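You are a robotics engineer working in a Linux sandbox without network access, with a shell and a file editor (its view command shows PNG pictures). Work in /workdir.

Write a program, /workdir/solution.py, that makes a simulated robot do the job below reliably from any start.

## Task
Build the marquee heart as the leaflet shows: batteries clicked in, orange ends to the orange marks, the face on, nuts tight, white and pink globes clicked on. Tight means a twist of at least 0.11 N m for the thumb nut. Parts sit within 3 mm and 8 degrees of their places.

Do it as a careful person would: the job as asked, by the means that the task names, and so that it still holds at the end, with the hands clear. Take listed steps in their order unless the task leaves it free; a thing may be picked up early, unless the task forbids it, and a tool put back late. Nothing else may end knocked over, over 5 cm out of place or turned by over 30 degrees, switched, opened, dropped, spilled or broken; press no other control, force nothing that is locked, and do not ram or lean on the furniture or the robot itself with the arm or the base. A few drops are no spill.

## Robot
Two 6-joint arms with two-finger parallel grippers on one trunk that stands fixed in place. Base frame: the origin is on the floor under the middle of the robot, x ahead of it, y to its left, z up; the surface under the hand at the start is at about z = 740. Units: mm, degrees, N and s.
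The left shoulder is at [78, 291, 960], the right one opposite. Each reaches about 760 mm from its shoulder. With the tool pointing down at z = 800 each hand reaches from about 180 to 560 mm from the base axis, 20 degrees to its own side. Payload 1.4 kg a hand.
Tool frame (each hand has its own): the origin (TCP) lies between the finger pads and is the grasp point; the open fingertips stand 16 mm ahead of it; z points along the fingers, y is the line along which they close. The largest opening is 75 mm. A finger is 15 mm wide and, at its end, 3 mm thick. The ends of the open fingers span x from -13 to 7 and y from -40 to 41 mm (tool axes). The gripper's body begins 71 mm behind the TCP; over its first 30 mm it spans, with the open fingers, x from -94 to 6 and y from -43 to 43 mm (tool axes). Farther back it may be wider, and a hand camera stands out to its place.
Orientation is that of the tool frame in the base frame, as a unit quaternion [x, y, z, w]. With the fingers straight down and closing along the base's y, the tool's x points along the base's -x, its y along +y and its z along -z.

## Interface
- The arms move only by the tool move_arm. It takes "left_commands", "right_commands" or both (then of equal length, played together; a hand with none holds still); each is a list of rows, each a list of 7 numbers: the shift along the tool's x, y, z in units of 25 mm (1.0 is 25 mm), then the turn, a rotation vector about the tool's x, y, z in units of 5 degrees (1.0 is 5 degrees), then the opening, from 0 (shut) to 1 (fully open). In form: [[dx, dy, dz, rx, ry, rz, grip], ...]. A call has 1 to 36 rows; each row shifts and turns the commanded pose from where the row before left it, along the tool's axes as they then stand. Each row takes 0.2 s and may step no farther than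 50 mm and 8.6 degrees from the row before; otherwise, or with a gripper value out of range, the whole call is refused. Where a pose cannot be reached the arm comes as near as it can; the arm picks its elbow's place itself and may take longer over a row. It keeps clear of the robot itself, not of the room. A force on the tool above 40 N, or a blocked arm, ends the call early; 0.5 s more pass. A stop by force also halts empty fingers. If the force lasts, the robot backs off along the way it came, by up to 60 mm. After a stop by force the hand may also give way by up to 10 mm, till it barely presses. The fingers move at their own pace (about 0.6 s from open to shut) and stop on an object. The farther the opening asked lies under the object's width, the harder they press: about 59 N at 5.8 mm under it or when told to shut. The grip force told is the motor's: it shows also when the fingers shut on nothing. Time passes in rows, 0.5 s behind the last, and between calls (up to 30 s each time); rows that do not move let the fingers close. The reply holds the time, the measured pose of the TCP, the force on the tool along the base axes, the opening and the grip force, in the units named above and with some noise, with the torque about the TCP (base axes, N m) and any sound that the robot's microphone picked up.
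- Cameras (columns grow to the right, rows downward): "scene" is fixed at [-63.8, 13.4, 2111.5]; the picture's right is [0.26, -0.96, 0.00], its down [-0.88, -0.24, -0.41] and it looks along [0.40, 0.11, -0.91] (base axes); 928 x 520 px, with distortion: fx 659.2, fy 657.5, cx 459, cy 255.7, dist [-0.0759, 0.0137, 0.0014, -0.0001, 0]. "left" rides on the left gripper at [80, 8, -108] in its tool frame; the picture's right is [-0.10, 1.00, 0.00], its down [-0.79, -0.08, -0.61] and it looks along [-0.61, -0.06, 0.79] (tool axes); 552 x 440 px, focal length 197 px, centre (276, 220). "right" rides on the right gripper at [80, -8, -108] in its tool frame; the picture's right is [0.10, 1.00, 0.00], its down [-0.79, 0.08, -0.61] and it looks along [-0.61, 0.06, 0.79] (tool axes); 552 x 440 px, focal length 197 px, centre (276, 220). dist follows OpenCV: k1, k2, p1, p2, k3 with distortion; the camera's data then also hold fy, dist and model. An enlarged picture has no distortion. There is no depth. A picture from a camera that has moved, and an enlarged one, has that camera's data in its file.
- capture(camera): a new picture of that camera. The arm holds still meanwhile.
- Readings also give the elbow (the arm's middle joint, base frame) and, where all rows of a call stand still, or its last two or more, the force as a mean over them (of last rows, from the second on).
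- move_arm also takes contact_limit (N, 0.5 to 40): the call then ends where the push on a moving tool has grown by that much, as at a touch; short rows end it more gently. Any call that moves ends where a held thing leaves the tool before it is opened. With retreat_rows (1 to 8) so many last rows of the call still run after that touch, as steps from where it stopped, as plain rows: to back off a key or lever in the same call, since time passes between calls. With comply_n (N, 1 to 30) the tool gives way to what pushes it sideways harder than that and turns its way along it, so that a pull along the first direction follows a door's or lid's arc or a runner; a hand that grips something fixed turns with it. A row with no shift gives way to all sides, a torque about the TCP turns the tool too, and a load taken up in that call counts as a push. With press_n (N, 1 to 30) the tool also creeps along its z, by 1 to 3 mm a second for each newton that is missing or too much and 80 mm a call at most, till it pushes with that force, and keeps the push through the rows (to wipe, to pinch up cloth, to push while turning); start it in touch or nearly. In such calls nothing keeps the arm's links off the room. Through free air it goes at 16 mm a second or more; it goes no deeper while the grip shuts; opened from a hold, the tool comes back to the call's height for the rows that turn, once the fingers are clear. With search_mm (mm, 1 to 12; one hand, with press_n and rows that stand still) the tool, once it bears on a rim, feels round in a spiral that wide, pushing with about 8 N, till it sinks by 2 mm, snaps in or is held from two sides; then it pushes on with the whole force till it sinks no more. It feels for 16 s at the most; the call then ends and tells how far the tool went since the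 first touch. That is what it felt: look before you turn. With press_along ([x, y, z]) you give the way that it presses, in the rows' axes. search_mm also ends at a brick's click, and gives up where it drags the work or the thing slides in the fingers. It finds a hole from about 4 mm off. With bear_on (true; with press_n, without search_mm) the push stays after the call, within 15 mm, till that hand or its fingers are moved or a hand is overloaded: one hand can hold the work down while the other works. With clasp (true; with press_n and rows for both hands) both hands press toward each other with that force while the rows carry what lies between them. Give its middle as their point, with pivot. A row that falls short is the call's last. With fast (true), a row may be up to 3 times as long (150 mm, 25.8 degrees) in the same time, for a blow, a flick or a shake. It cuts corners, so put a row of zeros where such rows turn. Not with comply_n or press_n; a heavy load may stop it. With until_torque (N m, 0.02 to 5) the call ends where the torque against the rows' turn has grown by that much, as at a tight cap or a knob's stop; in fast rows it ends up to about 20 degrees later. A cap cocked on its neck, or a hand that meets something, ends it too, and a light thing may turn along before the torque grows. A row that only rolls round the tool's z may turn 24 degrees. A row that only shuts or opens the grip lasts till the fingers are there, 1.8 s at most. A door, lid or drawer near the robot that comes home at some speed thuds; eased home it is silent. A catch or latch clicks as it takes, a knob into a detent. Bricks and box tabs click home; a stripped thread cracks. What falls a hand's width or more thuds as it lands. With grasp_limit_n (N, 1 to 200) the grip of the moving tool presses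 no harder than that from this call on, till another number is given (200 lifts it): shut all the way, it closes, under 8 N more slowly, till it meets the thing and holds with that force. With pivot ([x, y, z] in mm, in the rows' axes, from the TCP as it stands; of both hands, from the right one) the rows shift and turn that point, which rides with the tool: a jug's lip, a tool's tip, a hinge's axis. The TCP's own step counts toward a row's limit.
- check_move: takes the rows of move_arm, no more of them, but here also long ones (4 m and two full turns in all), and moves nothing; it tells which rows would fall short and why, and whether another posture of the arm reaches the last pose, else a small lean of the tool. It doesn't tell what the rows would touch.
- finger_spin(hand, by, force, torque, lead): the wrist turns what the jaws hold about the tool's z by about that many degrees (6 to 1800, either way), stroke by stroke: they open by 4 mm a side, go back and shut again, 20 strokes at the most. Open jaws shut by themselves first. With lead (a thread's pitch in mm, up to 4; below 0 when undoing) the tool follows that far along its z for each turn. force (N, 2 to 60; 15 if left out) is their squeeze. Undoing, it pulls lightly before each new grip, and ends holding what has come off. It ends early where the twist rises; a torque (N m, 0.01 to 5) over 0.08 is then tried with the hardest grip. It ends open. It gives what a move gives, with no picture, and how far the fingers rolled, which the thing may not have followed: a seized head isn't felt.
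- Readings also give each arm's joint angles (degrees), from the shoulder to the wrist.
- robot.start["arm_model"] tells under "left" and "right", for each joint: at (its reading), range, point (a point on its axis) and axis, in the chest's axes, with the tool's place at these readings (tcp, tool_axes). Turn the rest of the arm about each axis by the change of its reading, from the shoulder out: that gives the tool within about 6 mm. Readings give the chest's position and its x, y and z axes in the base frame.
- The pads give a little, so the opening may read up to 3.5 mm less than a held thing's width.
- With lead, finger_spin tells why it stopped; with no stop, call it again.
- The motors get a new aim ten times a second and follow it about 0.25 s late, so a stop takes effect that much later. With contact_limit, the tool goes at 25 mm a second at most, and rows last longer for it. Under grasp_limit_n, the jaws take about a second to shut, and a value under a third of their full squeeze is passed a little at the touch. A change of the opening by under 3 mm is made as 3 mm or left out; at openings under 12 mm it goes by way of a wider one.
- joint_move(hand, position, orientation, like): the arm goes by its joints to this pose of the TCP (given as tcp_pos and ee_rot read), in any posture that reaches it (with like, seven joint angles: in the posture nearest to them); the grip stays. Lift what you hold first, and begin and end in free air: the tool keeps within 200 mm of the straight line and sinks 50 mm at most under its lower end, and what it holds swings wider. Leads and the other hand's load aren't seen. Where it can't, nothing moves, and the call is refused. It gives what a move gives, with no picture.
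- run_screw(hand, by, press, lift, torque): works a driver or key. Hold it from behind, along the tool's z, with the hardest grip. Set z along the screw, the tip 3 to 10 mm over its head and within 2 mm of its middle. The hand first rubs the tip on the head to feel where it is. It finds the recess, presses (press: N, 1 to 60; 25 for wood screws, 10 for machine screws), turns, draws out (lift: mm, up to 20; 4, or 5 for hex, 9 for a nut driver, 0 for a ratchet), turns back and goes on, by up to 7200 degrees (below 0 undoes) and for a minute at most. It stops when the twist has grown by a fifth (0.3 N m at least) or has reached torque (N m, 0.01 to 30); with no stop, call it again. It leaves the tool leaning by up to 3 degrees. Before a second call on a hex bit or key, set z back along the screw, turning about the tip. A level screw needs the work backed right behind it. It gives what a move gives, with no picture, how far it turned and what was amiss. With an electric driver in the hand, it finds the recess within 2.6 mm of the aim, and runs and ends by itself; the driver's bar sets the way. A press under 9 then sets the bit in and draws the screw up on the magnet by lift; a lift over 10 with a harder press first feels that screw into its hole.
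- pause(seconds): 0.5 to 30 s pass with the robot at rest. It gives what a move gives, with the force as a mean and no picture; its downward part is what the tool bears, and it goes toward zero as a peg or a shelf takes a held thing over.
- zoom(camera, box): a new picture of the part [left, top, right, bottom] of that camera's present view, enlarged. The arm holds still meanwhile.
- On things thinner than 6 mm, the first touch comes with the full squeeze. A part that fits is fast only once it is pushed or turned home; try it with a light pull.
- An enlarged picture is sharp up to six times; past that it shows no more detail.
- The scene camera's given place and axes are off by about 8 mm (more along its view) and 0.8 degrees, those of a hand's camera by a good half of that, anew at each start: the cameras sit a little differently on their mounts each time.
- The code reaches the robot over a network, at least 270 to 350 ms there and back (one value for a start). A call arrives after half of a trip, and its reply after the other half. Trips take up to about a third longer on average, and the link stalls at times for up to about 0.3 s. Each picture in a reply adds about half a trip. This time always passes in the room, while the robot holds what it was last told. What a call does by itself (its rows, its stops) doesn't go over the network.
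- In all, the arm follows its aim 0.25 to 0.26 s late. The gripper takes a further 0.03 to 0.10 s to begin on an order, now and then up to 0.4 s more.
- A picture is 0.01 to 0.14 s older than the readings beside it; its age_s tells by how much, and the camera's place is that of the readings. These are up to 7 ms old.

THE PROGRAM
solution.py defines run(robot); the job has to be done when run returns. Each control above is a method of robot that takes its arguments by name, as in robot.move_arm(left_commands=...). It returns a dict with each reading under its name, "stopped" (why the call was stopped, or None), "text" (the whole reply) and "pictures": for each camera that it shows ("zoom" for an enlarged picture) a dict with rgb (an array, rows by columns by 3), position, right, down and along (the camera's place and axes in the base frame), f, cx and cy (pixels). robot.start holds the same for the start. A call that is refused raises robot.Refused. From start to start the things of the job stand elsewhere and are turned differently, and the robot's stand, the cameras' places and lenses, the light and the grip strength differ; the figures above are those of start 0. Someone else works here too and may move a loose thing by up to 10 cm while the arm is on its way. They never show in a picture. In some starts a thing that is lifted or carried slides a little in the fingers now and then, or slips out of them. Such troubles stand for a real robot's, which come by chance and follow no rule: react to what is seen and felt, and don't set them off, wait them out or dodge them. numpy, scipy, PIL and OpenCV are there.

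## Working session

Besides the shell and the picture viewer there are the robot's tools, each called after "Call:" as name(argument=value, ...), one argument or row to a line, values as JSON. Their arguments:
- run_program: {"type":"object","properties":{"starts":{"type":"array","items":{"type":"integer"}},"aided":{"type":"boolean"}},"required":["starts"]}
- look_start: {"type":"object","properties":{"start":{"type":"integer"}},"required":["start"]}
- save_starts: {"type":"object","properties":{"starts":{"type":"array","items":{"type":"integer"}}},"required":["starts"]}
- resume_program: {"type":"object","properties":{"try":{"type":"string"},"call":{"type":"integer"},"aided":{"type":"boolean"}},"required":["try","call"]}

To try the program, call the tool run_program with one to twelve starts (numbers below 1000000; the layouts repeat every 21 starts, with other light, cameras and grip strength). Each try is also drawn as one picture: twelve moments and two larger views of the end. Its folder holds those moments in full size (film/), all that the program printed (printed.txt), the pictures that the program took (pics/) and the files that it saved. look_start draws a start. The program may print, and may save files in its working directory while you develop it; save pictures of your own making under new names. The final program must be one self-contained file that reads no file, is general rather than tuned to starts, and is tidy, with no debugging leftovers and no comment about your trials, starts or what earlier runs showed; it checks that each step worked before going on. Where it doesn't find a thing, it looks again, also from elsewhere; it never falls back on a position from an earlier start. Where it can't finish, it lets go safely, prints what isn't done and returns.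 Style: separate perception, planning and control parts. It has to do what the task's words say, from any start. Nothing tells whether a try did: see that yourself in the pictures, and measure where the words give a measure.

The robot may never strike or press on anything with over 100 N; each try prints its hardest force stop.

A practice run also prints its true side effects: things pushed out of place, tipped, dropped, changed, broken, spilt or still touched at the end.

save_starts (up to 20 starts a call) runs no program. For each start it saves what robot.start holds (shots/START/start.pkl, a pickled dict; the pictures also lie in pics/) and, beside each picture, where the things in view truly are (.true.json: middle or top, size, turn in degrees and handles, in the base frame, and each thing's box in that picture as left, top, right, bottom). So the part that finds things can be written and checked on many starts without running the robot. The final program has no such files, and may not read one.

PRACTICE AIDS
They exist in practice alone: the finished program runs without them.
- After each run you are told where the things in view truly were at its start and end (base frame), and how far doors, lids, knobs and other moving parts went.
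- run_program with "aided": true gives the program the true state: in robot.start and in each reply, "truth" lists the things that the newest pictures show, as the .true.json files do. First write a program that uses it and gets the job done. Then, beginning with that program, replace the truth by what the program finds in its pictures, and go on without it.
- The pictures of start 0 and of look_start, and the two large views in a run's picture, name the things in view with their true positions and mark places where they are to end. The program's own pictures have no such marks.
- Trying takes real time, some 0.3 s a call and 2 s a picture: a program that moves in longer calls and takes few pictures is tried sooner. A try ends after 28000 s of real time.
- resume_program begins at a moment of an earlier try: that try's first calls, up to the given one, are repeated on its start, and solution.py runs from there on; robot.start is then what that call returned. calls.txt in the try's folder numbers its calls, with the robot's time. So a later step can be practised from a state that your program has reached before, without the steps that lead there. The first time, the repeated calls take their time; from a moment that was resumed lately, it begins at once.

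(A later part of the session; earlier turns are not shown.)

```bash
cd /workdir && cat src/50_job*
```

```text
# ======================================================================================
# The job
# ======================================================================================

SNUG, TIGHT = 0.09, 0.15  # N m: a nut begins to bear; the twist that the task asks for, with a margin


class Workbench:
    """Both arms at the table: getting about, looking, taking things up and putting them down."""

    def __init__(self, robot):
        self.arms = [Arm(robot, "left"), Arm(robot, "right")]
        self.models = [arm.model for arm in self.arms]
        self.arm = self.arms[1]  # the one at work; the other is kept out of its way
        self.scene = Scene()
        self.held = self.hold = None  # the thing in the hand and its pose in the tool frame
        self.taken_from = None  # how to put it back
        self.box_lost = False

    def relief(self, without=None):
        things = [thing for thing in self.scene.things if thing not in (without, self.held)]
        return Relief(self.scene.ground, [solid for thing in things for solid in thing.bulk])

    def has_room(self, tool, gap):
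        cost = strain(self.arm.model, tool[None]) + crowding(self.relief(), tool[None], np.array([round(gap)]))
        return np.isfinite(cost[0])

    def go(self, pose, gap=None):
        points = hand_points(round(max(self.arm.opening, gap or 0)))
        if self.held:
            points = np.concatenate([points, *(solid[::3] for solid in Thing(self.held.kind, self.hold).bulk)])
        if gap:
            self.arm.grip = gap / FULL_OPENING
        self.arm.follow(route(self.arm.model, self.relief(), points, self.arm.pose, pose, 28 if self.held else 40))

    def slide(self, pose, step=10, touching=False):
        self.arm.follow(line(self.arm.pose, pose, step), touching)

    def park(self):
        self.go(self.arm.model.forward(self.arm.model.home))

    def use(self, arm):
        if arm is not self.arm:
            self.park()
            self.arm = arm

    def survey(self):
        """Pictures of the whole table."""
        views = []
        for arm, rows in zip(self.arms, ((420, 190), (-60, -320))):
            self.use(arm)
            for y, xs in zip(rows, ((290, 460, 650), (650, 460, 290))):
                for x in xs:
                    target = np.array([x, y, TABLE])
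                    self.go(survey_pose(arm.model, self.relief(), target), FULL_OPENING)
                    views += [arm.look(target[None], 276), arm.look()]
        return views[::2] + views[1::2]

    def calibrate(self):
        """Calibrates both arms on the box and the face. Returns the pictures of the box."""
        scene = self.scene
        sightings = {scene.box: [], scene.face: []}
        for arm, thing, count in ((1, scene.box, 8), (0, scene.box, 8), (0, scene.face, 3)):
            self.use(self.arms[arm])
            for pose in calibration_poses(self.arm.model, self.relief(), thing.centre, count):
                self.go(pose)
                view = self.arm.look(thing.centre + at_height(135 * circle(12), 20))
                sighting = find_heart(view, thing.kind, thing.centre, 120)
                if sighting.share > 0.55:
                    sightings[thing].append(sighting)
        for least in (0, 0.5, 0.55):
            if any(sum(s.view.model is model for s in sightings.get(scene.box, [])) < 5 for model in self.models):
                raise Failed("the box doesn't show well enough")
            for thing, pose in zip(list(sightings), calibrate(self.models, list(sightings.values()))):
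                thing.pose, views = pose, [sighting.view for sighting in sightings.pop(thing)]
                for view in views:
                    view.place()
                    sighting = fit([view], SHAPES[thing.kind], pose, spread_of(3, 3, 1, 1))
                    if sighting.share > least:
                        sightings.setdefault(thing, []).append(sighting)
        return [sighting.view for sighting in sightings[scene.box]]

    def get_ready(self):
        """Takes stock of the table. Returns the way in which each battery is to point."""
        self.scene = scene = Scene()
        for model in self.models:
            model.errors = np.zeros(len(model.SPREAD))
        views = self.survey()
        box, face = (locate_heart(views, kind) for kind in ("box", "face"))
        if box is None or face is None:
            raise Failed("the box and the face aren't both to be found")
        scene.box, scene.face = Thing("box", flat_on_table(box)), Thing("face", flat_on_table(face))
        scene.map_table(views)
        close_views = self.calibrate()
        for view in views:
            view.place()
        scene.map_table(views)
        for kind in PARTS:
            scene.take_stock(views, kind)
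        return [marked_end(close_views, scene.box.pose, holder) for holder in HOLDERS]

    def look_from(self, point, distance, slant=0, away_from=()):
        """Brings the camera to view a point at a slant (degrees), and not along any of the given directions."""
        model = self.arm.model
        poses, sights = viewpoints(model, self.relief(), point, 150, (distance, 1.3 * distance, 1.7 * distance), 12)
        if not len(poses):
            raise Failed("the place can't be looked at")
        costs = (2 * (angle_between(sights, -Z) - slant * DEG) ** 2 + length(pos(poses @ model.mount) - point) / distance
                 + 0.2 * length(model.solve(poses) - self.arm.q))
        for direction in away_from:
            costs += 4 * np.maximum(30 * DEG - angle_between(sights, direction), 0)
        self.go(poses[np.argmin(costs)], None if self.held else FULL_OPENING)

    def search(self, kind, near=None, tries=0):
        """Looks for the parts of a kind that are missing: round a point from three sides, then everywhere."""
        scene, views = self.scene, []
        for centre in (None,) if near is None else (near, near, near, None):
            if centre is None:
                views = self.survey()
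            else:
                self.look_from(near, 260, 0, [near - view.eye for view in views])
                views += [self.arm.look(near + at_height(130 * circle(8), 0))]
            if scene.take_stock(views, kind, centre, tries):
                break

    def lose(self, thing, near):
        self.scene.parts.remove(thing)
        self.search(thing.kind, near, thing.tries)

    def refresh(self, thing):
        """Looks at a part from where the hand is. Returns whether it is still about there."""
        return self.scene.recheck(self.arm.look(thing.centre + at_height(45 * circle(4), 0), 120), thing)

    def measure(self, kind, pose, tilt=0.3):
        """The box, the face or the two together, as seen from where the hand is."""
        view = self.arm.look(carry(pose, at_height(OUTLINE, 30)))
        others = self.scene.solids_near(pos(pose), 150, but=[self.scene.box, self.scene.face, self.held])
        if self.held:
            view.hide(Thing(self.held.kind, view.tool @ self.hold).bulk)
        seen = fit([view], SHAPES[kind], pose, spread_of(5, 1.5, tilt, 3), others, (9, 6, 4, 2, 1))
        if kind == "heart" and seen.share > 0.5:
            seen.pose = fit([view], SHAPES["post tops"], seen.pose, spread_of(1, 0.2, 0.1, 0.4), others, (2, 1)).pose
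        return seen

    def find_again(self, kind, near):
        """The pose of the box, the face or the two together: seen from above a point, or found anywhere."""
        self.look_from(near, 300)
        pose = locate_heart([self.arm.look()], kind)
        if pose is None:
            arm, pose = self.arm, locate_heart(self.survey(), kind)
            self.use(arm)
        if pose is None:
            raise Failed(f"the {kind} isn't to be found")
        return flat_on_table(pose) if pose[2, 3] < TABLE + 5 and pose[2, 2] > np.cos(2.5 * DEG) else pose

    def measure_box(self):
        """The pose of the box as this hand sees it."""
        seen = self.measure(self.scene.box_looks, self.scene.box.pose)
        self.box_lost = seen.share < 0.45
        if self.box_lost:
            raise Failed("the box isn't where it was")
        self.scene.move_box(seen.pose)
        return seen.pose

    def measure_hold(self, slack=0.7):
        """Looks how the held thing sits in the fingers."""
        view = self.arm.look(np.concatenate(Thing(self.held.kind, self.arm.pose @ self.hold).solids), 130)
        seen = fit_held(view, self.held.kind, self.hold, slack)
        self.hold = inverse(view.tool) @ seen.pose
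        return seen

    def plan(self, thing, goal):
        """The next transfer on a thing's way to its goal (with none: into the open), if a hand can get at it."""
        grip, relief = GRIPS[thing.kind], self.relief(thing)
        spots = free_spots(self.scene, relief)
        if goal is None:
            return plan_rescue(self.models, relief, thing, spots)
        sources = [Station(self.models, grip, pose) for pose in starting_poses(thing)]
        rests = [Station(self.models, grip, *rest) for rest in resting_poses(thing.kind, spots)]
        goal = Station(self.models, grip, goal, grip.last_costs, max(round(grip.width + 6), 14), 2)
        goal.check(relief)
        if np.isinf(goal.costs).all():
            raise Failed("no hand can get at its seat")
        any_way_up = thing.kind in ("battery", "face")
        transfer = plan_transfer(relief, sources, rests, goal, lambda pose: any_way_up or pose[2, 2] > 0.95)
        return transfer if transfer or thing.kind == "face" else plan_rescue(self.models, relief, thing, spots)

    def hover(self, thing, goal):
        """Brings a hand over a thing. Returns the transfer and the tool pose for taking it, if it is there."""
        transfer = self.plan(thing, goal)
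        self.use(self.arms[transfer.arm if transfer else int(thing.centre[1] < 0)])
        if thing.kind == "face":
            thing.pose = self.find_again("face", thing.centre)
        elif not thing.views:
            sights = [thing.axis - Z, -thing.axis - Z]
            if transfer:
                sights.append(thing.centre - pos(shifted(transfer.pick, 45 * Z) @ self.arm.model.mount))
            self.look_from(thing.centre, 190, 38, sights)
            if not self.refresh(thing):
                return None
        for _ in range(4):
            transfer, expected = self.plan(thing, goal), thing.pose
            if not transfer:
                thing.views = {}
                raise Failed("no hand can get at it")
            self.use(self.arms[transfer.arm])
            self.go(shifted(transfer.pick, 45 * way_out(transfer.pick)), transfer.gap)
            if thing.kind == "face":
                seen = self.measure("face", thing.pose, 5)
                thing.pose = seen.pose if seen.share > 0.6 else self.find_again("face", thing.centre)
            elif not self.refresh(thing):
                return None
            if length(thing.centre - pos(expected)) < 6 and angle_between(thing.axis, axis_of(expected)) < 9 * DEG:
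                if thing.kind == "face":
                    return transfer, thing.pose @ inverse(expected) @ transfer.pick
                return transfer, shifted(transfer.pick, thing.centre - pos(expected))
        raise Failed("it isn't clear how it lies")

    def take(self, thing, transfer, tool):
        """From above the thing: down to this tool pose, grip, and up again."""
        grip = GRIPS[thing.kind]
        self.slide(shifted(tool, 25 * way_out(tool)))
        self.slide(tool, 7)
        self.arm.settle(tool, (0, 0, 10), 1.0, 2)
        self.hold = inverse(self.arm.pose) @ thing.pose
        self.held, thing.views, self.taken_from = thing, {}, (tool, thing.pose, transfer.gap)
        self.arm.set_fingers(0, grasp_limit_n=grip.force)
        if self.holding():
            self.slide(shifted(tool, 40 * Z), 8)
        if not self.holding():
            raise Failed("it isn't in the fingers")
        self.measure_hold(1.7)

    def holding(self):
        span = np.ptp(np.concatenate(Thing(self.held.kind, self.hold).solids)[:, 1])
        width = min(GRIPS[self.held.kind].width, span)
        return max(width - 3.5, width / 2) < self.arm.opening < span + 2

    def let_go(self, gap):
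        """Opens the fingers and draws the hand back."""
        self.arm.set_fingers(gap)
        self.held = None
        self.slide(shifted(self.arm.pose, 45 * way_out(self.arm.pose)), 8)

    def put_down(self, planned, pose, gap):
        """Sets the held thing down, turned as nearly to this pose as the room for the hand allows."""
        thing = self.held
        self.go(shifted(planned, 25 * Z))
        self.measure_hold()
        floor = TABLE + on_map(self.relief().heights, pos(pose))
        for share in (1, 0.7, 0.4, 0):
            tool = aligned(planned, self.hold, pose, ORIGIN, share)
            corners = np.concatenate(Thing(thing.kind, tool @ self.hold).solids)
            tool = shifted(tool, (floor - corners[:, 2].min()) * Z)
            if self.has_room(tool, gap):
                break
        self.slide(shifted(tool, 5 * Z), 7)
        self.slide(shifted(tool, -3 * Z), 2.5, touching=True)
        thing.pose = tool @ self.hold
        self.let_go(gap)
        if thing.kind != "face":
            self.refresh(thing)

    def fetch(self, kind, seat):
        """Takes up a part in a hold that suits its seat. Returns the tool pose that puts it there."""
        scene, thing = self.scene, None
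        for _ in range(10):
            thing = thing or self.choose(kind)
            found = self.hover(thing, scene.box.pose @ seat)
            if not found:
                self.lose(thing, thing.centre)
                thing = None
                continue
            transfer, tool = found
            self.take(thing, transfer, tool)
            if transfer.last:
                return transfer.place
            self.put_down(transfer.place, transfer.target, transfer.gap)
        raise Failed("it can't be brought into a hold that suits its seat")

    def bring_near(self):
        """Brings in the parts that lie at the very end of the arms' reach, before the heart is in the way."""
        for thing in list(self.scene.parts):
            if thing.tries < 2 and min(length((thing.centre - pos(model.base))[:2]) for model in self.models) > 675:
                thing.tries += 1
                found = self.hover(thing, None)
                if found:
                    transfer, tool = found
                    self.take(thing, transfer, tool)
                    self.put_down(transfer.place, transfer.target, transfer.gap)

    def choose(self, kind):
        """A loose part of a kind: by preference one that is little tried, lies on the heart, is well seen and near."""
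        scene = self.scene
        if kind in PARTS and all(part.tries > 1 for part in scene.loose(kind)):
            self.search(kind)
        if not scene.loose(kind):
            raise Failed("there is none to be found")
        thing = min(scene.loose(kind), key=lambda part: (
            part.tries - 2.5 * (part.centre[2] > TABLE + DECK) + (part.quality < 0.65), length(part.centre - scene.box.centre)))
        thing.tries += 1
        return thing

    def recover(self):
        """After a failure: frees the hand, and finds again what has fallen or moved."""
        thing = self.held
        if thing:
            self.arm.set_fingers(0)
            if self.holding():
                self.slide(shifted(self.arm.pose, 25 * Z), 7)
                self.put_down(*self.taken_from)
            else:
                thing.pose = flat_on_table(self.arm.pose @ self.hold)
                self.let_go(max(self.arm.opening + 8, GRIPS[thing.kind].gaps.min()))
                if thing.kind != "face":
                    self.lose(thing, thing.centre + 14 * Z)
        if self.box_lost:
            self.scene.move_box(self.find_again(self.scene.box_looks, self.scene.box.centre))
            self.box_lost = False


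@dataclass
class Step:
    name: str
    kind: str
    seat: np.ndarray  # the part's pose in the frame of the box
    part: Thing = None  # once it is on that seat
    done: bool = False


def leaflet_steps():
    steps = [Step(f"battery {i + 1}", "battery", frame(position=at_height(holder, HOLDER_FLOOR + CELL_RADIUS)))
             for i, holder in enumerate(HOLDERS)]
    steps.append(Step("the face", "face", frame(position=BOX_HEIGHT * Z)))
    for kind, places, foot in (("nut", STUDS, HUB_END), ("white globe", POSTS[::2], NECK_END),
                               ("pink globe", POSTS[1::2], NECK_END)):
        steps += [Step(f"{kind} {i + 1}", kind, frame(position=at_height(place, DECK + foot)))
                  for i, place in enumerate(places)]
    return steps


class Job(Workbench):
    """The steps of the leaflet, each checked before the next."""

    ATTEMPTS = 6

    def __init__(self, robot):
        super().__init__(robot)
        self.steps = leaflet_steps()

    def persist(self, name, action, *arguments):
        """Tries an action till it works, and returns what it gives."""
        for _ in range(self.ATTEMPTS):
            try:
                self.recover()
                return action(*arguments)
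            except Failed as failure:
                print(f"{name}: {failure}")
        raise Failed(f"{name} didn't work in {self.ATTEMPTS} attempts")

    def prepare(self):
        for arm in self.arms:
            self.persist("tucking the arms in", arm.tuck_in)
        for step, direction in zip(self.steps, self.persist("taking stock", self.get_ready)):
            step.seat = frame_along(direction, pos(step.seat))
        self.persist("bringing far parts near", self.bring_near)

    def do(self, step):
        action = {"face": self.put_face_on, "nut": self.screw_nut_on}.get(step.kind, self.click_in)
        self.persist(step.name, action, step)
        step.done = True

    def offer(self, planned, seat, point, above, entered, aside):
        """Lowers the held part from a height above its seat till it is less than entered over it and aside from it.

        point is the point of the part that has to meet the seat. Returns the tool pose for the seated part.
        """
        self.go(shifted(planned, (above + 12) * Z))
        allowance = np.zeros(3)  # for the way in which the arm keeps missing
        for attempt in range(8):
            self.measure_hold()
            tool = aligned(planned, self.hold, self.measure_box() @ seat, point)
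            if angle_between(axis_of(tool), axis_of(planned)) > 10 * DEG and not self.has_room(tool, self.arm.opening + 7):
                raise Failed("it has slid too far in the fingers")
            for _ in range(5):
                self.arm.follow([shifted(tool, allowance + (above + height) * Z) for height in (9, 9, 6, 3, 1, 0)])
                miss = at_height(self.offset_from(tool, point), 0)
                if length(miss) < 1.3:
                    break
                allowance -= 0.5 * miss
            self.slide(shifted(tool, allowance - 2 * Z), 2, touching=True)
            self.arm.push(shifted(tool, self.offset_from(tool, point)[2] * Z), pos(self.hold), downward(1.5, 3))
            offset = self.offset_from(tool, point)
            if offset[2] < entered and length(offset[:2]) < aside + 2 * attempt:
                return tool
            allowance -= 0.4 * at_height(offset, 0).clip(-3, 3)
            self.slide(shifted(tool, (above + 12) * Z), 7)
        raise Failed("it doesn't find its seat")

    def offset_from(self, tool, point):
        return carry(self.arm.pose @ self.hold, point) - carry(tool @ self.hold, point)

    def leave(self, step):
        """Lets go of the held part on its seat."""
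        step.part, self.held.seat = self.held, step.seat
        self.scene.move_box(self.scene.box.pose)
        self.let_go(max(GRIPS[step.kind].width + 7, 15))

    def take_back(self, step, why):
        """Counts a part that isn't on its seat as a loose one again."""
        step.part.seat, step.part = None, None
        raise Failed(why)

    def inspect(self, step):
        """How far a part is from its seat, as a twist in the axes of the box."""
        box = self.measure_box()
        expected = box @ step.seat
        view = self.arm.look(np.concatenate(Thing(step.kind, expected).solids), 130)
        others = self.scene.solids_near(pos(expected), 70, but=[step.part])
        seen = max((fit([view], SHAPES[step.kind], shifted(expected, height * Z), spread_of(1.5, 2, 4, 4), others, reaches)
                    for height, reaches in ((0, (5, 3, 2, 1)), (0, (2, 1)), (2.5, (2, 1)), (5, (2, 1)))),
                   key=lambda sighting: sighting.merit)
        if seen.share < 0.4 and not has_colour(view, step.part):
            self.take_back(step, "it isn't on its seat")
        return (twist_between(expected, seen.pose).reshape(2, 3) @ rot(box)).ravel()

    def press(self, tool):
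        """Presses the held part down, harder and harder, till it clicks. Returns whether it did."""
        arm, point = self.arm, pos(self.hold)
        for force in (10, 17, 23, 28, 32, 36):
            arm.push(tool, point, downward(force - 3, force), 2)
            if "snap" in arm.heard or length(arm.force) > 31:
                break
        arm.push(tool, point, downward(8, 3, 0), 2)
        return "snap" in arm.heard

    def click_in(self, step):
        if not step.part:
            planned = self.fetch(step.kind, step.seat)
            approach = (ORIGIN, 14, 9, 4) if step.kind == "battery" else (-NECK_END * Z, 13, 5, 6)
            self.arm.heard = ""
            if not any(self.press(self.offer(planned, step.seat, *approach)) for _ in range(2)):
                raise Failed("it doesn't click in")
            self.leave(step)
        self.inspect(step)

    def lay_face_on(self, step):
        planned = self.fetch("face", step.seat)
        aside = 60 * unit(at_height(self.scene.box.centre - pos(planned), 0)) + 45 * Z
        for _ in range(5):
            self.go(shifted(self.scene.box.pose @ step.seat @ inverse(self.hold), aside))
            self.measure_hold()
            goal = self.measure_box() @ step.seat
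            self.slide(shifted(goal @ inverse(self.hold), 22 * Z))
            self.measure_hold()
            tool = goal @ inverse(self.hold)
            self.slide(shifted(tool, -2 * Z), 2, touching=True)
            self.measure_hold()
            if carry(inverse(goal) @ self.arm.pose @ self.hold, at_height(POSTS, 0))[:, 2].max() < 4:
                break
            self.slide(shifted(tool, 30 * Z), 7)
        else:
            raise Failed("it doesn't go over the posts")
        self.leave(step)

    def put_face_on(self, step):
        if not step.part:
            self.lay_face_on(step)
        self.look_from(step.part.centre, 230)
        miss = self.inspect(step)
        if length(miss[:3]) > 3 or length(miss[3:]) > 2 * DEG:
            self.take_back(step, "it doesn't lie flat on the box")

    def screw_nut_on(self, step):
        if not step.part:
            planned = self.fetch("nut", step.seat)
            self.offer(planned, step.seat, -HUB_END * Z, 12, 9, 3.1)
            self.leave(step)
        miss = self.inspect(step)
        if length(miss[:2]) > 3.5 or length(miss[3:5]) > 12 * DEG:
            self.take_back(step, "it isn't on its stud")
        self.tighten(step, np.clip(miss[2], 0, THREAD_LENGTH))
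        if self.inspect(step)[2] > 1.5:
            raise Failed("it is tight before it is down")

    def tighten(self, step, height):
        """Turns a nut down from a height over its seat, stroke by stroke, till it has twice been felt tight."""
        number, planned = plan_stroke(self.models, self.relief(step.part), step.part.pose)
        self.use(self.arms[number])
        arm, centre = self.arm, step.part.centre
        point = carry(inverse(planned[0]), centre)
        self.go(shifted(planned[0], 22 * Z), STROKE_GAP)
        friction, twist, times_tight = self.twist(shifted(planned[:5], 22 * Z), point, 0), 0, 0
        arm.follow(shifted(planned[4::-1], 22 * Z))
        arm.settle(shifted(planned[0], 18 * Z), point, 1.5, 3)
        try:
            while times_tight < 2:
                if height < -6:
                    raise Failed("it doesn't get tight")
                stroke = shifted(planned, pos(self.measure_box() @ step.seat) + max(height, 0) * Z - centre)
                if twist > SNUG or height < -4:
                    stroke, squeeze, press = stroke[:4], 45, 12
                else:
                    squeeze, press = (14, 5) if height > 1 else (28, 8)
                self.slide(stroke[0], 4, touching=True)
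                arm.set_fingers(0, grasp_limit_n=squeeze)
                if abs(arm.opening - 2 * NUT_RADIUS) > 3.5:
                    raise Failed("it isn't between the fingers")
                for piece in np.array_split(range(len(stroke)), 1 if height > 1 else len(stroke) // 7 + 1):
                    twist, last = self.twist(stroke[piece], point, press) - friction, piece[-1]
                    if twist > SNUG:
                        break
                times_tight += twist > TIGHT
                height -= THREAD_PITCH * max(last - 2, 1) * STROKE_STEP / 360
                arm.push(stroke[last], point, downward(2, 0))
                arm.set_fingers(STROKE_GAP)
                arm.follow(stroke[last::-1], touching=True)
        finally:
            self.let_go(STROKE_GAP)

    def twist(self, poses, point, press):
        """Turns the hand while it presses down. Returns the torque against a clockwise turn."""
        self.arm.push(poses, point, downward(*[press] * len(poses)))
        return self.arm.torque[2]

    def look_over(self):
        """A last look at the heart: a globe that is gone from its seat is to be done again."""
        self.look_from(self.scene.box.centre + DECK * Z, 260)
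        self.measure_box()
        view = self.arm.look(carry(self.scene.box.pose, at_height(OUTLINE, DECK + NECK_END)))
        for step in self.steps:
            if "globe" in step.kind and view.shows(step.part.centre) and not has_colour(view, step.part):
                step.part.seat, step.part, step.done = None, None, False

    def build(self):
        self.prepare()
        for _ in range(3):
            undone = [step for step in self.steps if not step.done]
            for step in undone:
                self.do(step)
            if undone:
                self.persist("the last look", self.look_over)

    def finish(self):
        """Puts back what is in the hand and takes the hand away."""
        self.persist("clearing the hands", self.park)


def run(robot):
    job = Job(robot)
    for stage in (job.build, job.finish):
        try:
            stage()
        except Failed as failure:
            print(f"Giving up: {failure}")
    undone = [step.name for step in job.steps if not step.done]
    print("Not done: " + ", ".join(undone) if undone else "The heart is built.")
```

```bash
cd /workdir && cat src/10_geometry.py src/40_control.py
```

```text
"""Builds the marquee heart: batteries, face, thumb nuts, white globes, pink globes.

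Parts of this file: geometry and models, perception, planning, control, the job.
Lengths are in mm, angles in radians, and poses are 4 x 4 matrices in the base frame.
"""
from dataclasses import dataclass, field
from functools import cache
from itertools import product

import cv2
import numpy as np
from scipy import ndimage
from scipy.optimize import least_squares
from scipy.spatial.transform import Rotation

cv2.setNumThreads(1)

# ======================================================================================
# Geometry and models
# ======================================================================================

DEG = np.pi / 180
X, Y, Z = np.eye(3)
ORIGIN = np.zeros(3)
TABLE = 740.0
GRID_ORIGIN, GRID_SHAPE = np.array([60, -680]), (840, 1480)  # maps of the table: 1 mm cells, x by y
GRID = np.int16(np.stack(np.indices(GRID_SHAPE), -1) + GRID_ORIGIN)
WALL = 255  # on a map, this height stands for any height


def length(v):
    return np.linalg.norm(v, axis=-1)


def unit(v):
    v = np.asarray(v, float)
    return v / np.maximum(length(v), 1e-9)[..., None]


def turn(vector):
    """Rotation matrices of rotation vectors."""
    vector = np.asarray(vector, float)
    return Rotation.from_rotvec(vector.reshape(-1, 3)).as_matrix().reshape(*vector.shape[:-1], 3, 3)


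def about(axis, angle):
    return turn(np.asarray(angle, float)[..., None] * axis)


def turn_vector(rotation):
    return Rotation.from_matrix(rotation.reshape(-1, 3, 3)).as_rotvec().reshape(rotation.shape[:-1])


def angle_between(a, b):
    return np.arctan2(length(np.cross(a, b)), np.sum(a * b, -1))


def swing(a, b):
    """The shortest rotation that takes direction a to direction b."""
    return about(unit(np.cross(a, b)), angle_between(a, b))


def frame(rotation=np.eye(3), position=(0, 0, 0)):
    position = np.asarray(position, float)
    pose = np.zeros(np.broadcast_shapes(rotation.shape[:-2], position.shape[:-1]) + (4, 4))
    pose[..., :3, :3], pose[..., :3, 3], pose[..., 3, 3] = rotation, position, 1
    return pose


def frame_along(axis, position):
    """A pose whose z is the given axis and whose y is level."""
    axis = unit(axis)
    side = unit(np.cross(Z, axis + 1e-6 * X))
    return frame(np.stack([np.cross(side, axis), side, axis], -1), position)


def rot(pose):
    return pose[..., :3, :3]


def pos(pose):
    return pose[..., :3, 3]


def axis_of(pose):
    return pose[..., :3, 2]


def yaw_of(pose):
    return np.arctan2(pose[..., 1, 0], pose[..., 0, 0])


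def inverse(pose):
    back = np.swapaxes(rot(pose), -1, -2)
    return frame(back, -(back @ pos(pose)[..., None])[..., 0])


def shifted(pose, offset):
    return frame(rot(pose), pos(pose) + offset)


def nudged(pose, twist):
    """The pose shifted by twist[:3] and turned about its own origin by twist[3:]."""
    return frame(turn(twist[..., 3:]) @ rot(pose), pos(pose) + twist[..., :3])


def twist_between(start, end):
    return np.concatenate([pos(end) - pos(start),
                           turn_vector(rot(end) @ np.swapaxes(rot(start), -1, -2))], -1)


def carry(pose, points):
    """Points given in a pose's own frame (or in each of many poses), in the outer frame."""
    points = np.asarray(points, float)
    if points.ndim == 1:
        return rot(pose) @ points + pos(pose)
    return points @ np.swapaxes(rot(pose), -1, -2) + pos(pose)[..., None, :]


def at_height(xy, z):
    xy = np.asarray(xy, float)[..., :2]
    return np.concatenate([xy, np.broadcast_to(z, xy.shape[:-1])[..., None]], -1)


def on_map(layer, points):
    cells = np.round(np.asarray(points)[..., :2] - GRID_ORIGIN).astype(int)
    return layer.ravel()[np.ravel_multi_index((cells[..., 0], cells[..., 1]), GRID_SHAPE, mode="clip")]


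def in_trunk(points):
    """Which points are over the room that the robot keeps free round its trunk and shoulders."""
    return points[..., 0] < np.interp(np.abs(points[..., 1]), (190, 260, 360, 400), (160, 105, 105, 0))


def circle(count):
    angles = np.arange(count) * 2 * np.pi / count
    return np.c_[np.cos(angles), np.sin(angles)]


def lathe(*rings, centre=(0, 0), count=28):
    """Corner points of a convex solid of revolution with these (radius, z) rings."""
    return np.concatenate([at_height(circle(count) * r + centre, z) for r, z in rings])


def block(xs, ys, zs):
    return np.array(list(product(xs, ys, zs)), float)


def prism(corners, low, high):
    return np.r_[at_height(corners, low), at_height(corners, high)]


def mirrored(half):
    """Completes the right half of a heart figure, listed from the tip to the notch."""
    return np.array(half + [(-x, y) for x, y in half[::-1] if x > 0])


def along_polygon(corners, spacing):
    """Points along an anticlockwise polygon, with its outward normals."""
    points, normals = [], []
    for a, b in zip(corners, np.roll(corners, -1, 0)):
        count = max(1, round(length(b - a) / spacing))
        points += [a + (b - a) * (i + 0.5) / count for i in range(count)]
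        normals += [unit([b[1] - a[1], a[0] - b[0]])] * count
    return np.array(points), np.array(normals)


# The kit. Box and face have their origin in the middle of the underside and the tip toward -y.
LOBE = (52.06, 39.11) + 65.94 * circle(24)[np.arange(-3, 10)]
OUTLINE = mirrored([(0.0, -109.2), (6.85, -106.46), *LOBE, (0.0, 78.75)])
POSTS = mirrored([(0.0, -74.35), (30.45, -41.54), (60.92, -8.72), (88.37, 26.21), (78.54, 67.23),
                  (36.98, 74.42), (0.0, 51.88)])
STUDS = np.array([(0.0, -33.0), (52.05, 33.05), (-52.05, 33.05)])
HOLDERS = np.array([(0.0, -8.0), (0.0, 27.8)])
BOX_WALL, BOX_FLOOR, BOX_HEIGHT = 3.8, 5.0, 26.8
FACE_WALL, FACE_PLATE, FACE_HEIGHT = 3.8, 4.0, 18.0
DECK = BOX_HEIGHT + FACE_PLATE
POST_RADIUS, POST_SHOULDER, POST_TIP_RADIUS, POST_TOP = 4.6, 36.8, 2.5, 39.3
LED_RADIUS, LED_TOP = 2.6, 39.8
STUD_RADIUS, STUD_TOP, THREAD_LENGTH, THREAD_PITCH = 3.0, 37.8, 5.0, 1.0
POST_HOLE, STUD_HOLE = 5.43, 3.56
HOLDER_FLOOR, HOLDER_TOP, HOLDER_GAP, HOLDER_END = 7.8, 18.8, 12.5, 29.0

# Loose parts have their z along their axis: a globe's from the neck to the ball (origin in the
# middle of the ball), a nut's from the hub to the head (origin in the middle of the head), a
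# battery's toward its orange end.
PARTS = {"battery": 2, "nut": 3, "white globe": 6, "pink globe": 6}
BALL, NECK_RADIUS, NECK_END = 12.58, 7.72, 19.6
NUT_RADIUS, NUT_HALF, NUT_BORE, HUB_RADIUS, HUB_END = 10.48, 4.9, 3.2, 7.2, 9.9
CELL_RADIUS, CELL_HALF, CELL_BAND = 6.93, 24.4, 9.0
BOARD_HEIGHT, PEG_HEIGHT = 8.0, 6.0

# The hand, in the tool frame.
FULL_OPENING = 75.0
TOOL_DOWN = np.diag([-1.0, 1.0, -1.0])


def finger_section(z):
    """A finger's least x and its thickness at this z."""
    return -4.5 - 0.85 * (16 - z), np.interp(z, (-54, -10, 16), (23, 7, 3))


def hand_solids(opening):
    """Corner points of the convex pieces of the hand that its own camera can see."""
    solids = [block((-94, 8), (-47, 47), (-63, -95)), block((-74, -14), (-30, 30), (-90, -150))]
    for side, span in product((-1, 1), ((16, -10), (-10, -54, -70))):
        corners = []
        for z in span:
            back, thick = finger_section(z)
            corners += product((back, 6), (side * opening / 2, side * (opening / 2 + thick)), [z])
        solids.append(np.array(corners))
    return solids


class ArmModel:
    """Kinematics of one arm, with the errors of its readings and of its camera's mount.

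    Joints: base, shoulder, elbow, wrist pitch, wrist yaw, roll.
    """

    LOW = np.array([-120, -88, 2, -88, -88, -118]) * DEG
    HIGH = np.array([120, 118, 175, 88, 88, 118]) * DEG
    BACKLASH = np.array([0.13, 0.01, 0.01, 0.02, 0.06, 0.01]) * DEG
    SAG = np.array([0, 0.06, 0.02, 0.47, 0.65, 0]) * DEG  # per N m of gravity
    STIFFNESS = np.array([75, 75, 75, 19, 11, 9.0])  # N m per radian
    LINKS = np.array([(20, 0, 0), (0, 0, 264), (-60, 0, 245), (0, 0, 74), (0, 0, 0), (44, 0, 166.3)])
    AXES = np.array([Z, Y, Y, Y, -X, Z])
    MASSES = ((1, 1.4, (0, 0, 132)), (2, 1.0, (-30, 0, 122)), (3, 0.47, (0, 0, 37)),
              (4, 1.1, (0, 0, 59)))  # link, kg, centre
    # Expected size of the errors: joint zeros, sag, the camera's shift and turn, the base's.
    SPREAD = np.r_[np.array([0.5, 1, 1, 3, 1.5, 3, 0.03, 0.06, 0.12, 0.3]) * DEG,
                   [7.0] * 3, [0.4 * DEG] * 3, 14, 6, 4, np.array([0.3, 1, 0.1]) * DEG]

    def __init__(self, hand, start):
        self.hand = hand
        self.sign = 1 if hand == "left" else -1
        points = np.array(start["arm_model"][hand]["point"])
        self.nominal_base = frame(position=np.round(start["chest position"]) + at_height(points[0], points[1][2]))
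        picture = start["pictures"][hand]
        self.home = np.array([25 * self.sign, -15, 108, 76, 0, 0]) * DEG  # out of the other arm's way
        self.errors = np.zeros(len(self.SPREAD))
        self.nominal_mount = inverse(self.read_pose(start)) @ camera_pose(picture)

    @property
    def base(self):
        return nudged(self.nominal_base, self.errors[16:22])

    @property
    def mount(self):
        return nudged(self.nominal_mount, self.errors[10:16])

    def chain(self, q, base):
        """Place and rotation of each link, and the pose of the tool."""
        place, rotation = np.broadcast_to(pos(base), q.shape[:-1] + (3,)), rot(base)
        turns = turn(q[..., None] * self.AXES)
        places, rotations = [], []
        for i, link in enumerate(self.LINKS):
            rotation = rotation @ turns[..., i, :, :]
            places.append(place)
            rotations.append(rotation)
            place = place + rotation @ link
        return np.stack(places, -2), np.stack(rotations, -3), frame(rotation, place)

    def forward(self, q):
        return self.chain(q, self.base)[2]

    def jacobian(self, q, point):
        places, rotations, _ = self.chain(q, self.nominal_base)
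        axes = (rotations @ self.AXES[..., None])[..., 0]
        return np.swapaxes(np.concatenate([np.cross(axes, point[..., None, :] - places), axes], -1), -1, -2)

    def overreach(self, q, point, wrench):
        """How far beyond their places the joints are commanded to put a force and a torque on a point."""
        torques = (wrench * np.repeat([1e-3, 1], 3))[..., None, :] @ self.jacobian(q, point)
        return torques[..., 0, :] * (1 / self.STIFFNESS + self.SAG)

    def solve(self, pose):
        """Joint angles for tool poses; toward those that are out of reach, the arm is all but stretched."""
        pose = inverse(self.base) @ pose
        wrist = carry(pose, -self.LINKS[5])
        heading = np.arctan2(wrist[..., 1], wrist[..., 0])
        local = about(Z, -heading) @ rot(pose)
        yaw = np.arcsin(np.clip(local[..., 1, 2], -1, 1))
        pitch = np.arctan2(local[..., 0, 2], local[..., 2, 2]) % (2 * np.pi)
        roll = np.arctan2(local[..., 1, 0], local[..., 1, 1])
        out = length(wrist[..., :2]) - self.LINKS[0, 0] - self.LINKS[3, 2] * np.sin(pitch)
        up = wrist[..., 2] - self.LINKS[3, 2] * np.cos(pitch)
        upper, fore = length(self.LINKS[1:3])
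        bend = np.arccos(np.clip((out ** 2 + up ** 2 - upper ** 2 - fore ** 2) / (2 * upper * fore), -1, 0.98))
        shoulder = np.arctan2(out, up) - np.arctan2(fore * np.sin(bend), upper + fore * np.cos(bend))
        elbow = bend - np.arctan2(self.LINKS[2, 0], self.LINKS[2, 2])
        return np.stack([heading, shoulder, elbow, pitch - shoulder - elbow, yaw, roll], -1)

    def leeway(self, pose):
        """Degrees left to the nearest joint limit or to the stretched arm; below 0 if out of reach."""
        q, zeros = self.solve(pose), self.errors[:6]
        room = np.minimum(q - self.LOW - zeros.clip(min=0), self.HIGH + zeros.clip(max=0) - q) / DEG
        room[..., 2] = np.minimum(room[..., 2], (q[..., 2] / DEG - 27) / 3)
        return room.min(-1)

    def deviation(self, q, slack):
        """True minus read joint angles. slack (-1 to 1) is the side of the backlash taken up."""
        places, rotations, _ = self.chain(q, self.base)
        axes = (rotations @ self.AXES[..., None])[..., 0]
        torque = np.zeros(q.shape)
        for link, mass, centre in self.MASSES:
            lever = (places[..., link, :] + rotations[..., link, :, :] @ centre)[..., None, :] - places
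            moment = lever[..., 0] * axes[..., 1] - lever[..., 1] * axes[..., 0]
            torque += 9.81e-3 * mass * moment * (np.arange(6) <= link)
        sag = self.SAG + np.r_[0, self.errors[6:10], 0]
        return self.errors[:6] + sag * torque - self.BACKLASH * slack

    def true_pose(self, q, slack):
        return self.forward(q + self.deviation(q, slack))

    def read_pose(self, reply):
        rotation = Rotation.from_quat(reply[self.hand + "_ee_rot"]).as_matrix()
        return frame(rotation, reply[self.hand + "_tcp_pos"])

    def read_joints(self, reply):
        """Joint angles from all the rounded readings together."""
        told = np.array(reply[self.hand + "_joint angles"])
        q = np.array([-self.sign * told[0], told[1], told[3], told[4],
                      self.sign * (told[5] - 90), -self.sign * told[6]]) * DEG
        places, _, tool = self.chain(q, self.nominal_base)
        elbow = self.jacobian(q, places[2])[:3] * (np.arange(6) < 2)
        slopes = np.r_[self.jacobian(q, pos(tool)), elbow, np.eye(6)]
        misses = np.r_[twist_between(tool, self.read_pose(reply)),
                       reply[self.hand + "_elbow"] - places[2], np.zeros(6)]
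        noise = np.repeat([0.1, 0.04 * DEG, 0.1, 0.04 * DEG, 0.04 * DEG], 3)
        return q + np.linalg.lstsq(slopes / noise[:, None], misses / noise, rcond=None)[0]


def camera_pose(picture):
    axes = np.array([picture["right"], picture["down"], picture["along"]], float).T
    return frame(Rotation.from_matrix(axes).as_matrix(), picture["position"])


# ======================================================================================
# Control
# ======================================================================================


class Stopped(Failed):
    """The robot ended a move early."""


def downward(*forces):
    return np.outer(forces, [0, 0, -1, 0, 0, 0])


class Arm:
    """Moves one arm to true poses, allowing for the errors of its readings and for its friction.

    It pushes by commanding each joint beyond its place, as far as that joint's softness calls for.
    """

    def __init__(self, robot, hand):
        self.robot, self.hand = robot, hand
        self.model = ArmModel(hand, robot.start)
        picture = robot.start["pictures"][hand]
        self.lens, self.tint = {key: picture[key] for key in ("f", "cx", "cy")}, grey_of(picture["rgb"])
        self.friction = np.array([0.22, 0.7, 0.5, 0.3, 0.33, 0.28]) * DEG
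        self.slack = np.zeros(6)
        self.q = self.aim = self.model.read_joints(robot.start)  # read and commanded joint angles
        self.doubt = np.ones(6)  # how far the next reading may revise the commanded angles
        self.grip, self.heard = 1.0, ""
        self.note(robot.start)

    @property
    def pose(self):
        return self.model.true_pose(self.q, self.slack)

    def moved_to(self, q):
        self.slack = np.clip(self.slack + (q - self.q) / self.model.BACKLASH, -1, 1)
        self.q = q

    def note(self, reply):
        self.reply = reply
        self.moved_to(self.model.read_joints(reply))
        self.opening = reply[self.hand + "_grip_width"]
        self.force = np.array(reply[self.hand + "_ft_force"])
        self.torque = np.array(reply[self.hand + "_wrist_torque"])

    def send(self, rows, **options):
        for first in range(0, len(rows), 36):
            commands = [[*map(float, row), self.grip] for row in rows[first:first + 36]]
            try:
                reply = self.robot.move_arm(**{self.hand + "_commands": commands}, **options)
            except self.robot.Refused as refusal:
                raise Failed(f"a move was refused: {refusal}")
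            self.heard += str(reply.get("heard", ""))
            if any("out of reach" in reading for reading in reply):
                self.doubt = np.ones(6)
            if reply["stopped"]:
                break
        return reply

    def rows_through(self, aims):
        poses = self.model.chain(np.array([self.aim, *aims]), self.model.nominal_base)[2]
        poses = np.concatenate([poses[:1]] + [line(a, b, 44.5) for a, b in zip(poses, poses[1:])])
        steps = inverse(poses[:-1]) @ poses[1:]
        return np.c_[pos(steps) / 25, turn_vector(rot(steps)) / (5 * DEG)]

    def joints_for(self, poses):
        """The readings at which the tool truly has these poses."""
        q = self.model.solve(np.asarray(poses))
        return q - self.model.deviation(q - self.model.errors[:6], 0)

    def command(self, aims, hold, **options):
        reply = self.send(np.r_[self.rows_through(aims), np.zeros((hold, 6))], **options)
        if reply["stopped"]:
            self.note(reply)
            self.aim, self.doubt = self.q, np.ones(6)
            raise Stopped(reply["stopped"])
        self.aim = [self.aim, *aims][-1]
        return reply

    def follow(self, poses, touching=False):
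        """Runs through these poses, one a row."""
        q, slack, aims, track = self.q, self.slack, [], []
        for goal in self.joints_for(poses):
            miss = goal + self.model.BACKLASH * slack - q
            way = np.sign(miss) * (np.abs(miss) > 0.03 * DEG)
            slack = np.where(way, way, slack)
            q = np.where(way, goal + self.model.BACKLASH * slack, q)
            aims.append(q + way * self.friction)
            track.append(q)
        reply = self.command(aims, 1)
        if not touching:
            lag = self.model.read_joints(reply) - q
            self.learn(np.array(track) + np.linspace(0, lag, len(track) + 1)[1:], way)
        self.note(reply)

    def tuck_in(self):
        """Swings the arm home from a place high over the table."""
        self.follow(paced(self.model.forward(np.linspace(self.model.solve(self.pose), self.model.home, 80)), 40))

    def settle(self, pose, point, tolerance=0.5, tries=4):
        """Corrects the tool's pose till a point that rides with it is within a tolerance, seen from above."""
        for _ in range(tries):
            miss = carry(self.pose, point) - carry(pose, point)
            if length(miss * (1, 1, 0.4)) < tolerance:
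                break
            self.follow([pose])

    def push(self, poses, point, wrenches, hold=1):
        """Puts forces (N) and torques (N m) on a point that rides with the tool, one a row."""
        q = self.joints_for(poses)
        self.note(self.command(q + self.model.overreach(q, carry(poses, point), wrenches), hold))

    def set_fingers(self, gap, **options):
        self.grip = gap / FULL_OPENING
        self.note(self.command([], 2, **options))

    def learn(self, track, way):
        """Joints that slid up to the end of a move show their friction and where the command stands."""
        slid = np.zeros(6)
        for q in track:
            slid = 0.7 * slid + q - self.q
            self.moved_to(q)
        sliding = slid * way > 0.3 * DEG
        lag = self.aim - self.q
        surplus = lag - np.where(sliding, way * self.friction, lag.clip(-self.friction, self.friction))
        self.friction += 0.06 * sliding * (self.doubt < 0.4) * np.clip(way * surplus, -0.3 * DEG, 0.3 * DEG)
        self.aim = self.aim - self.doubt * surplus
        self.doubt = np.where(sliding, np.maximum(self.doubt / (1 + self.doubt), 0.06), self.doubt)

    def look(self, points=None, least=184):
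        """A picture, enlarged to show these points if any are given."""
        if points is None:
            picture = self.robot.capture(camera=self.hand)["pictures"][self.hand]
        else:
            box = zoom_box(self.model, self.lens, self.pose, points, least)
            picture = self.robot.zoom(camera=self.hand, box=box)["pictures"]["zoom"]
        tool = camera_pose(picture) @ inverse(self.model.nominal_mount)
        self.q = self.model.solve(self.model.base @ inverse(self.model.nominal_base) @ tool)
        return View(picture, self.tint, self.model, self.q, self.slack, self.opening)
```

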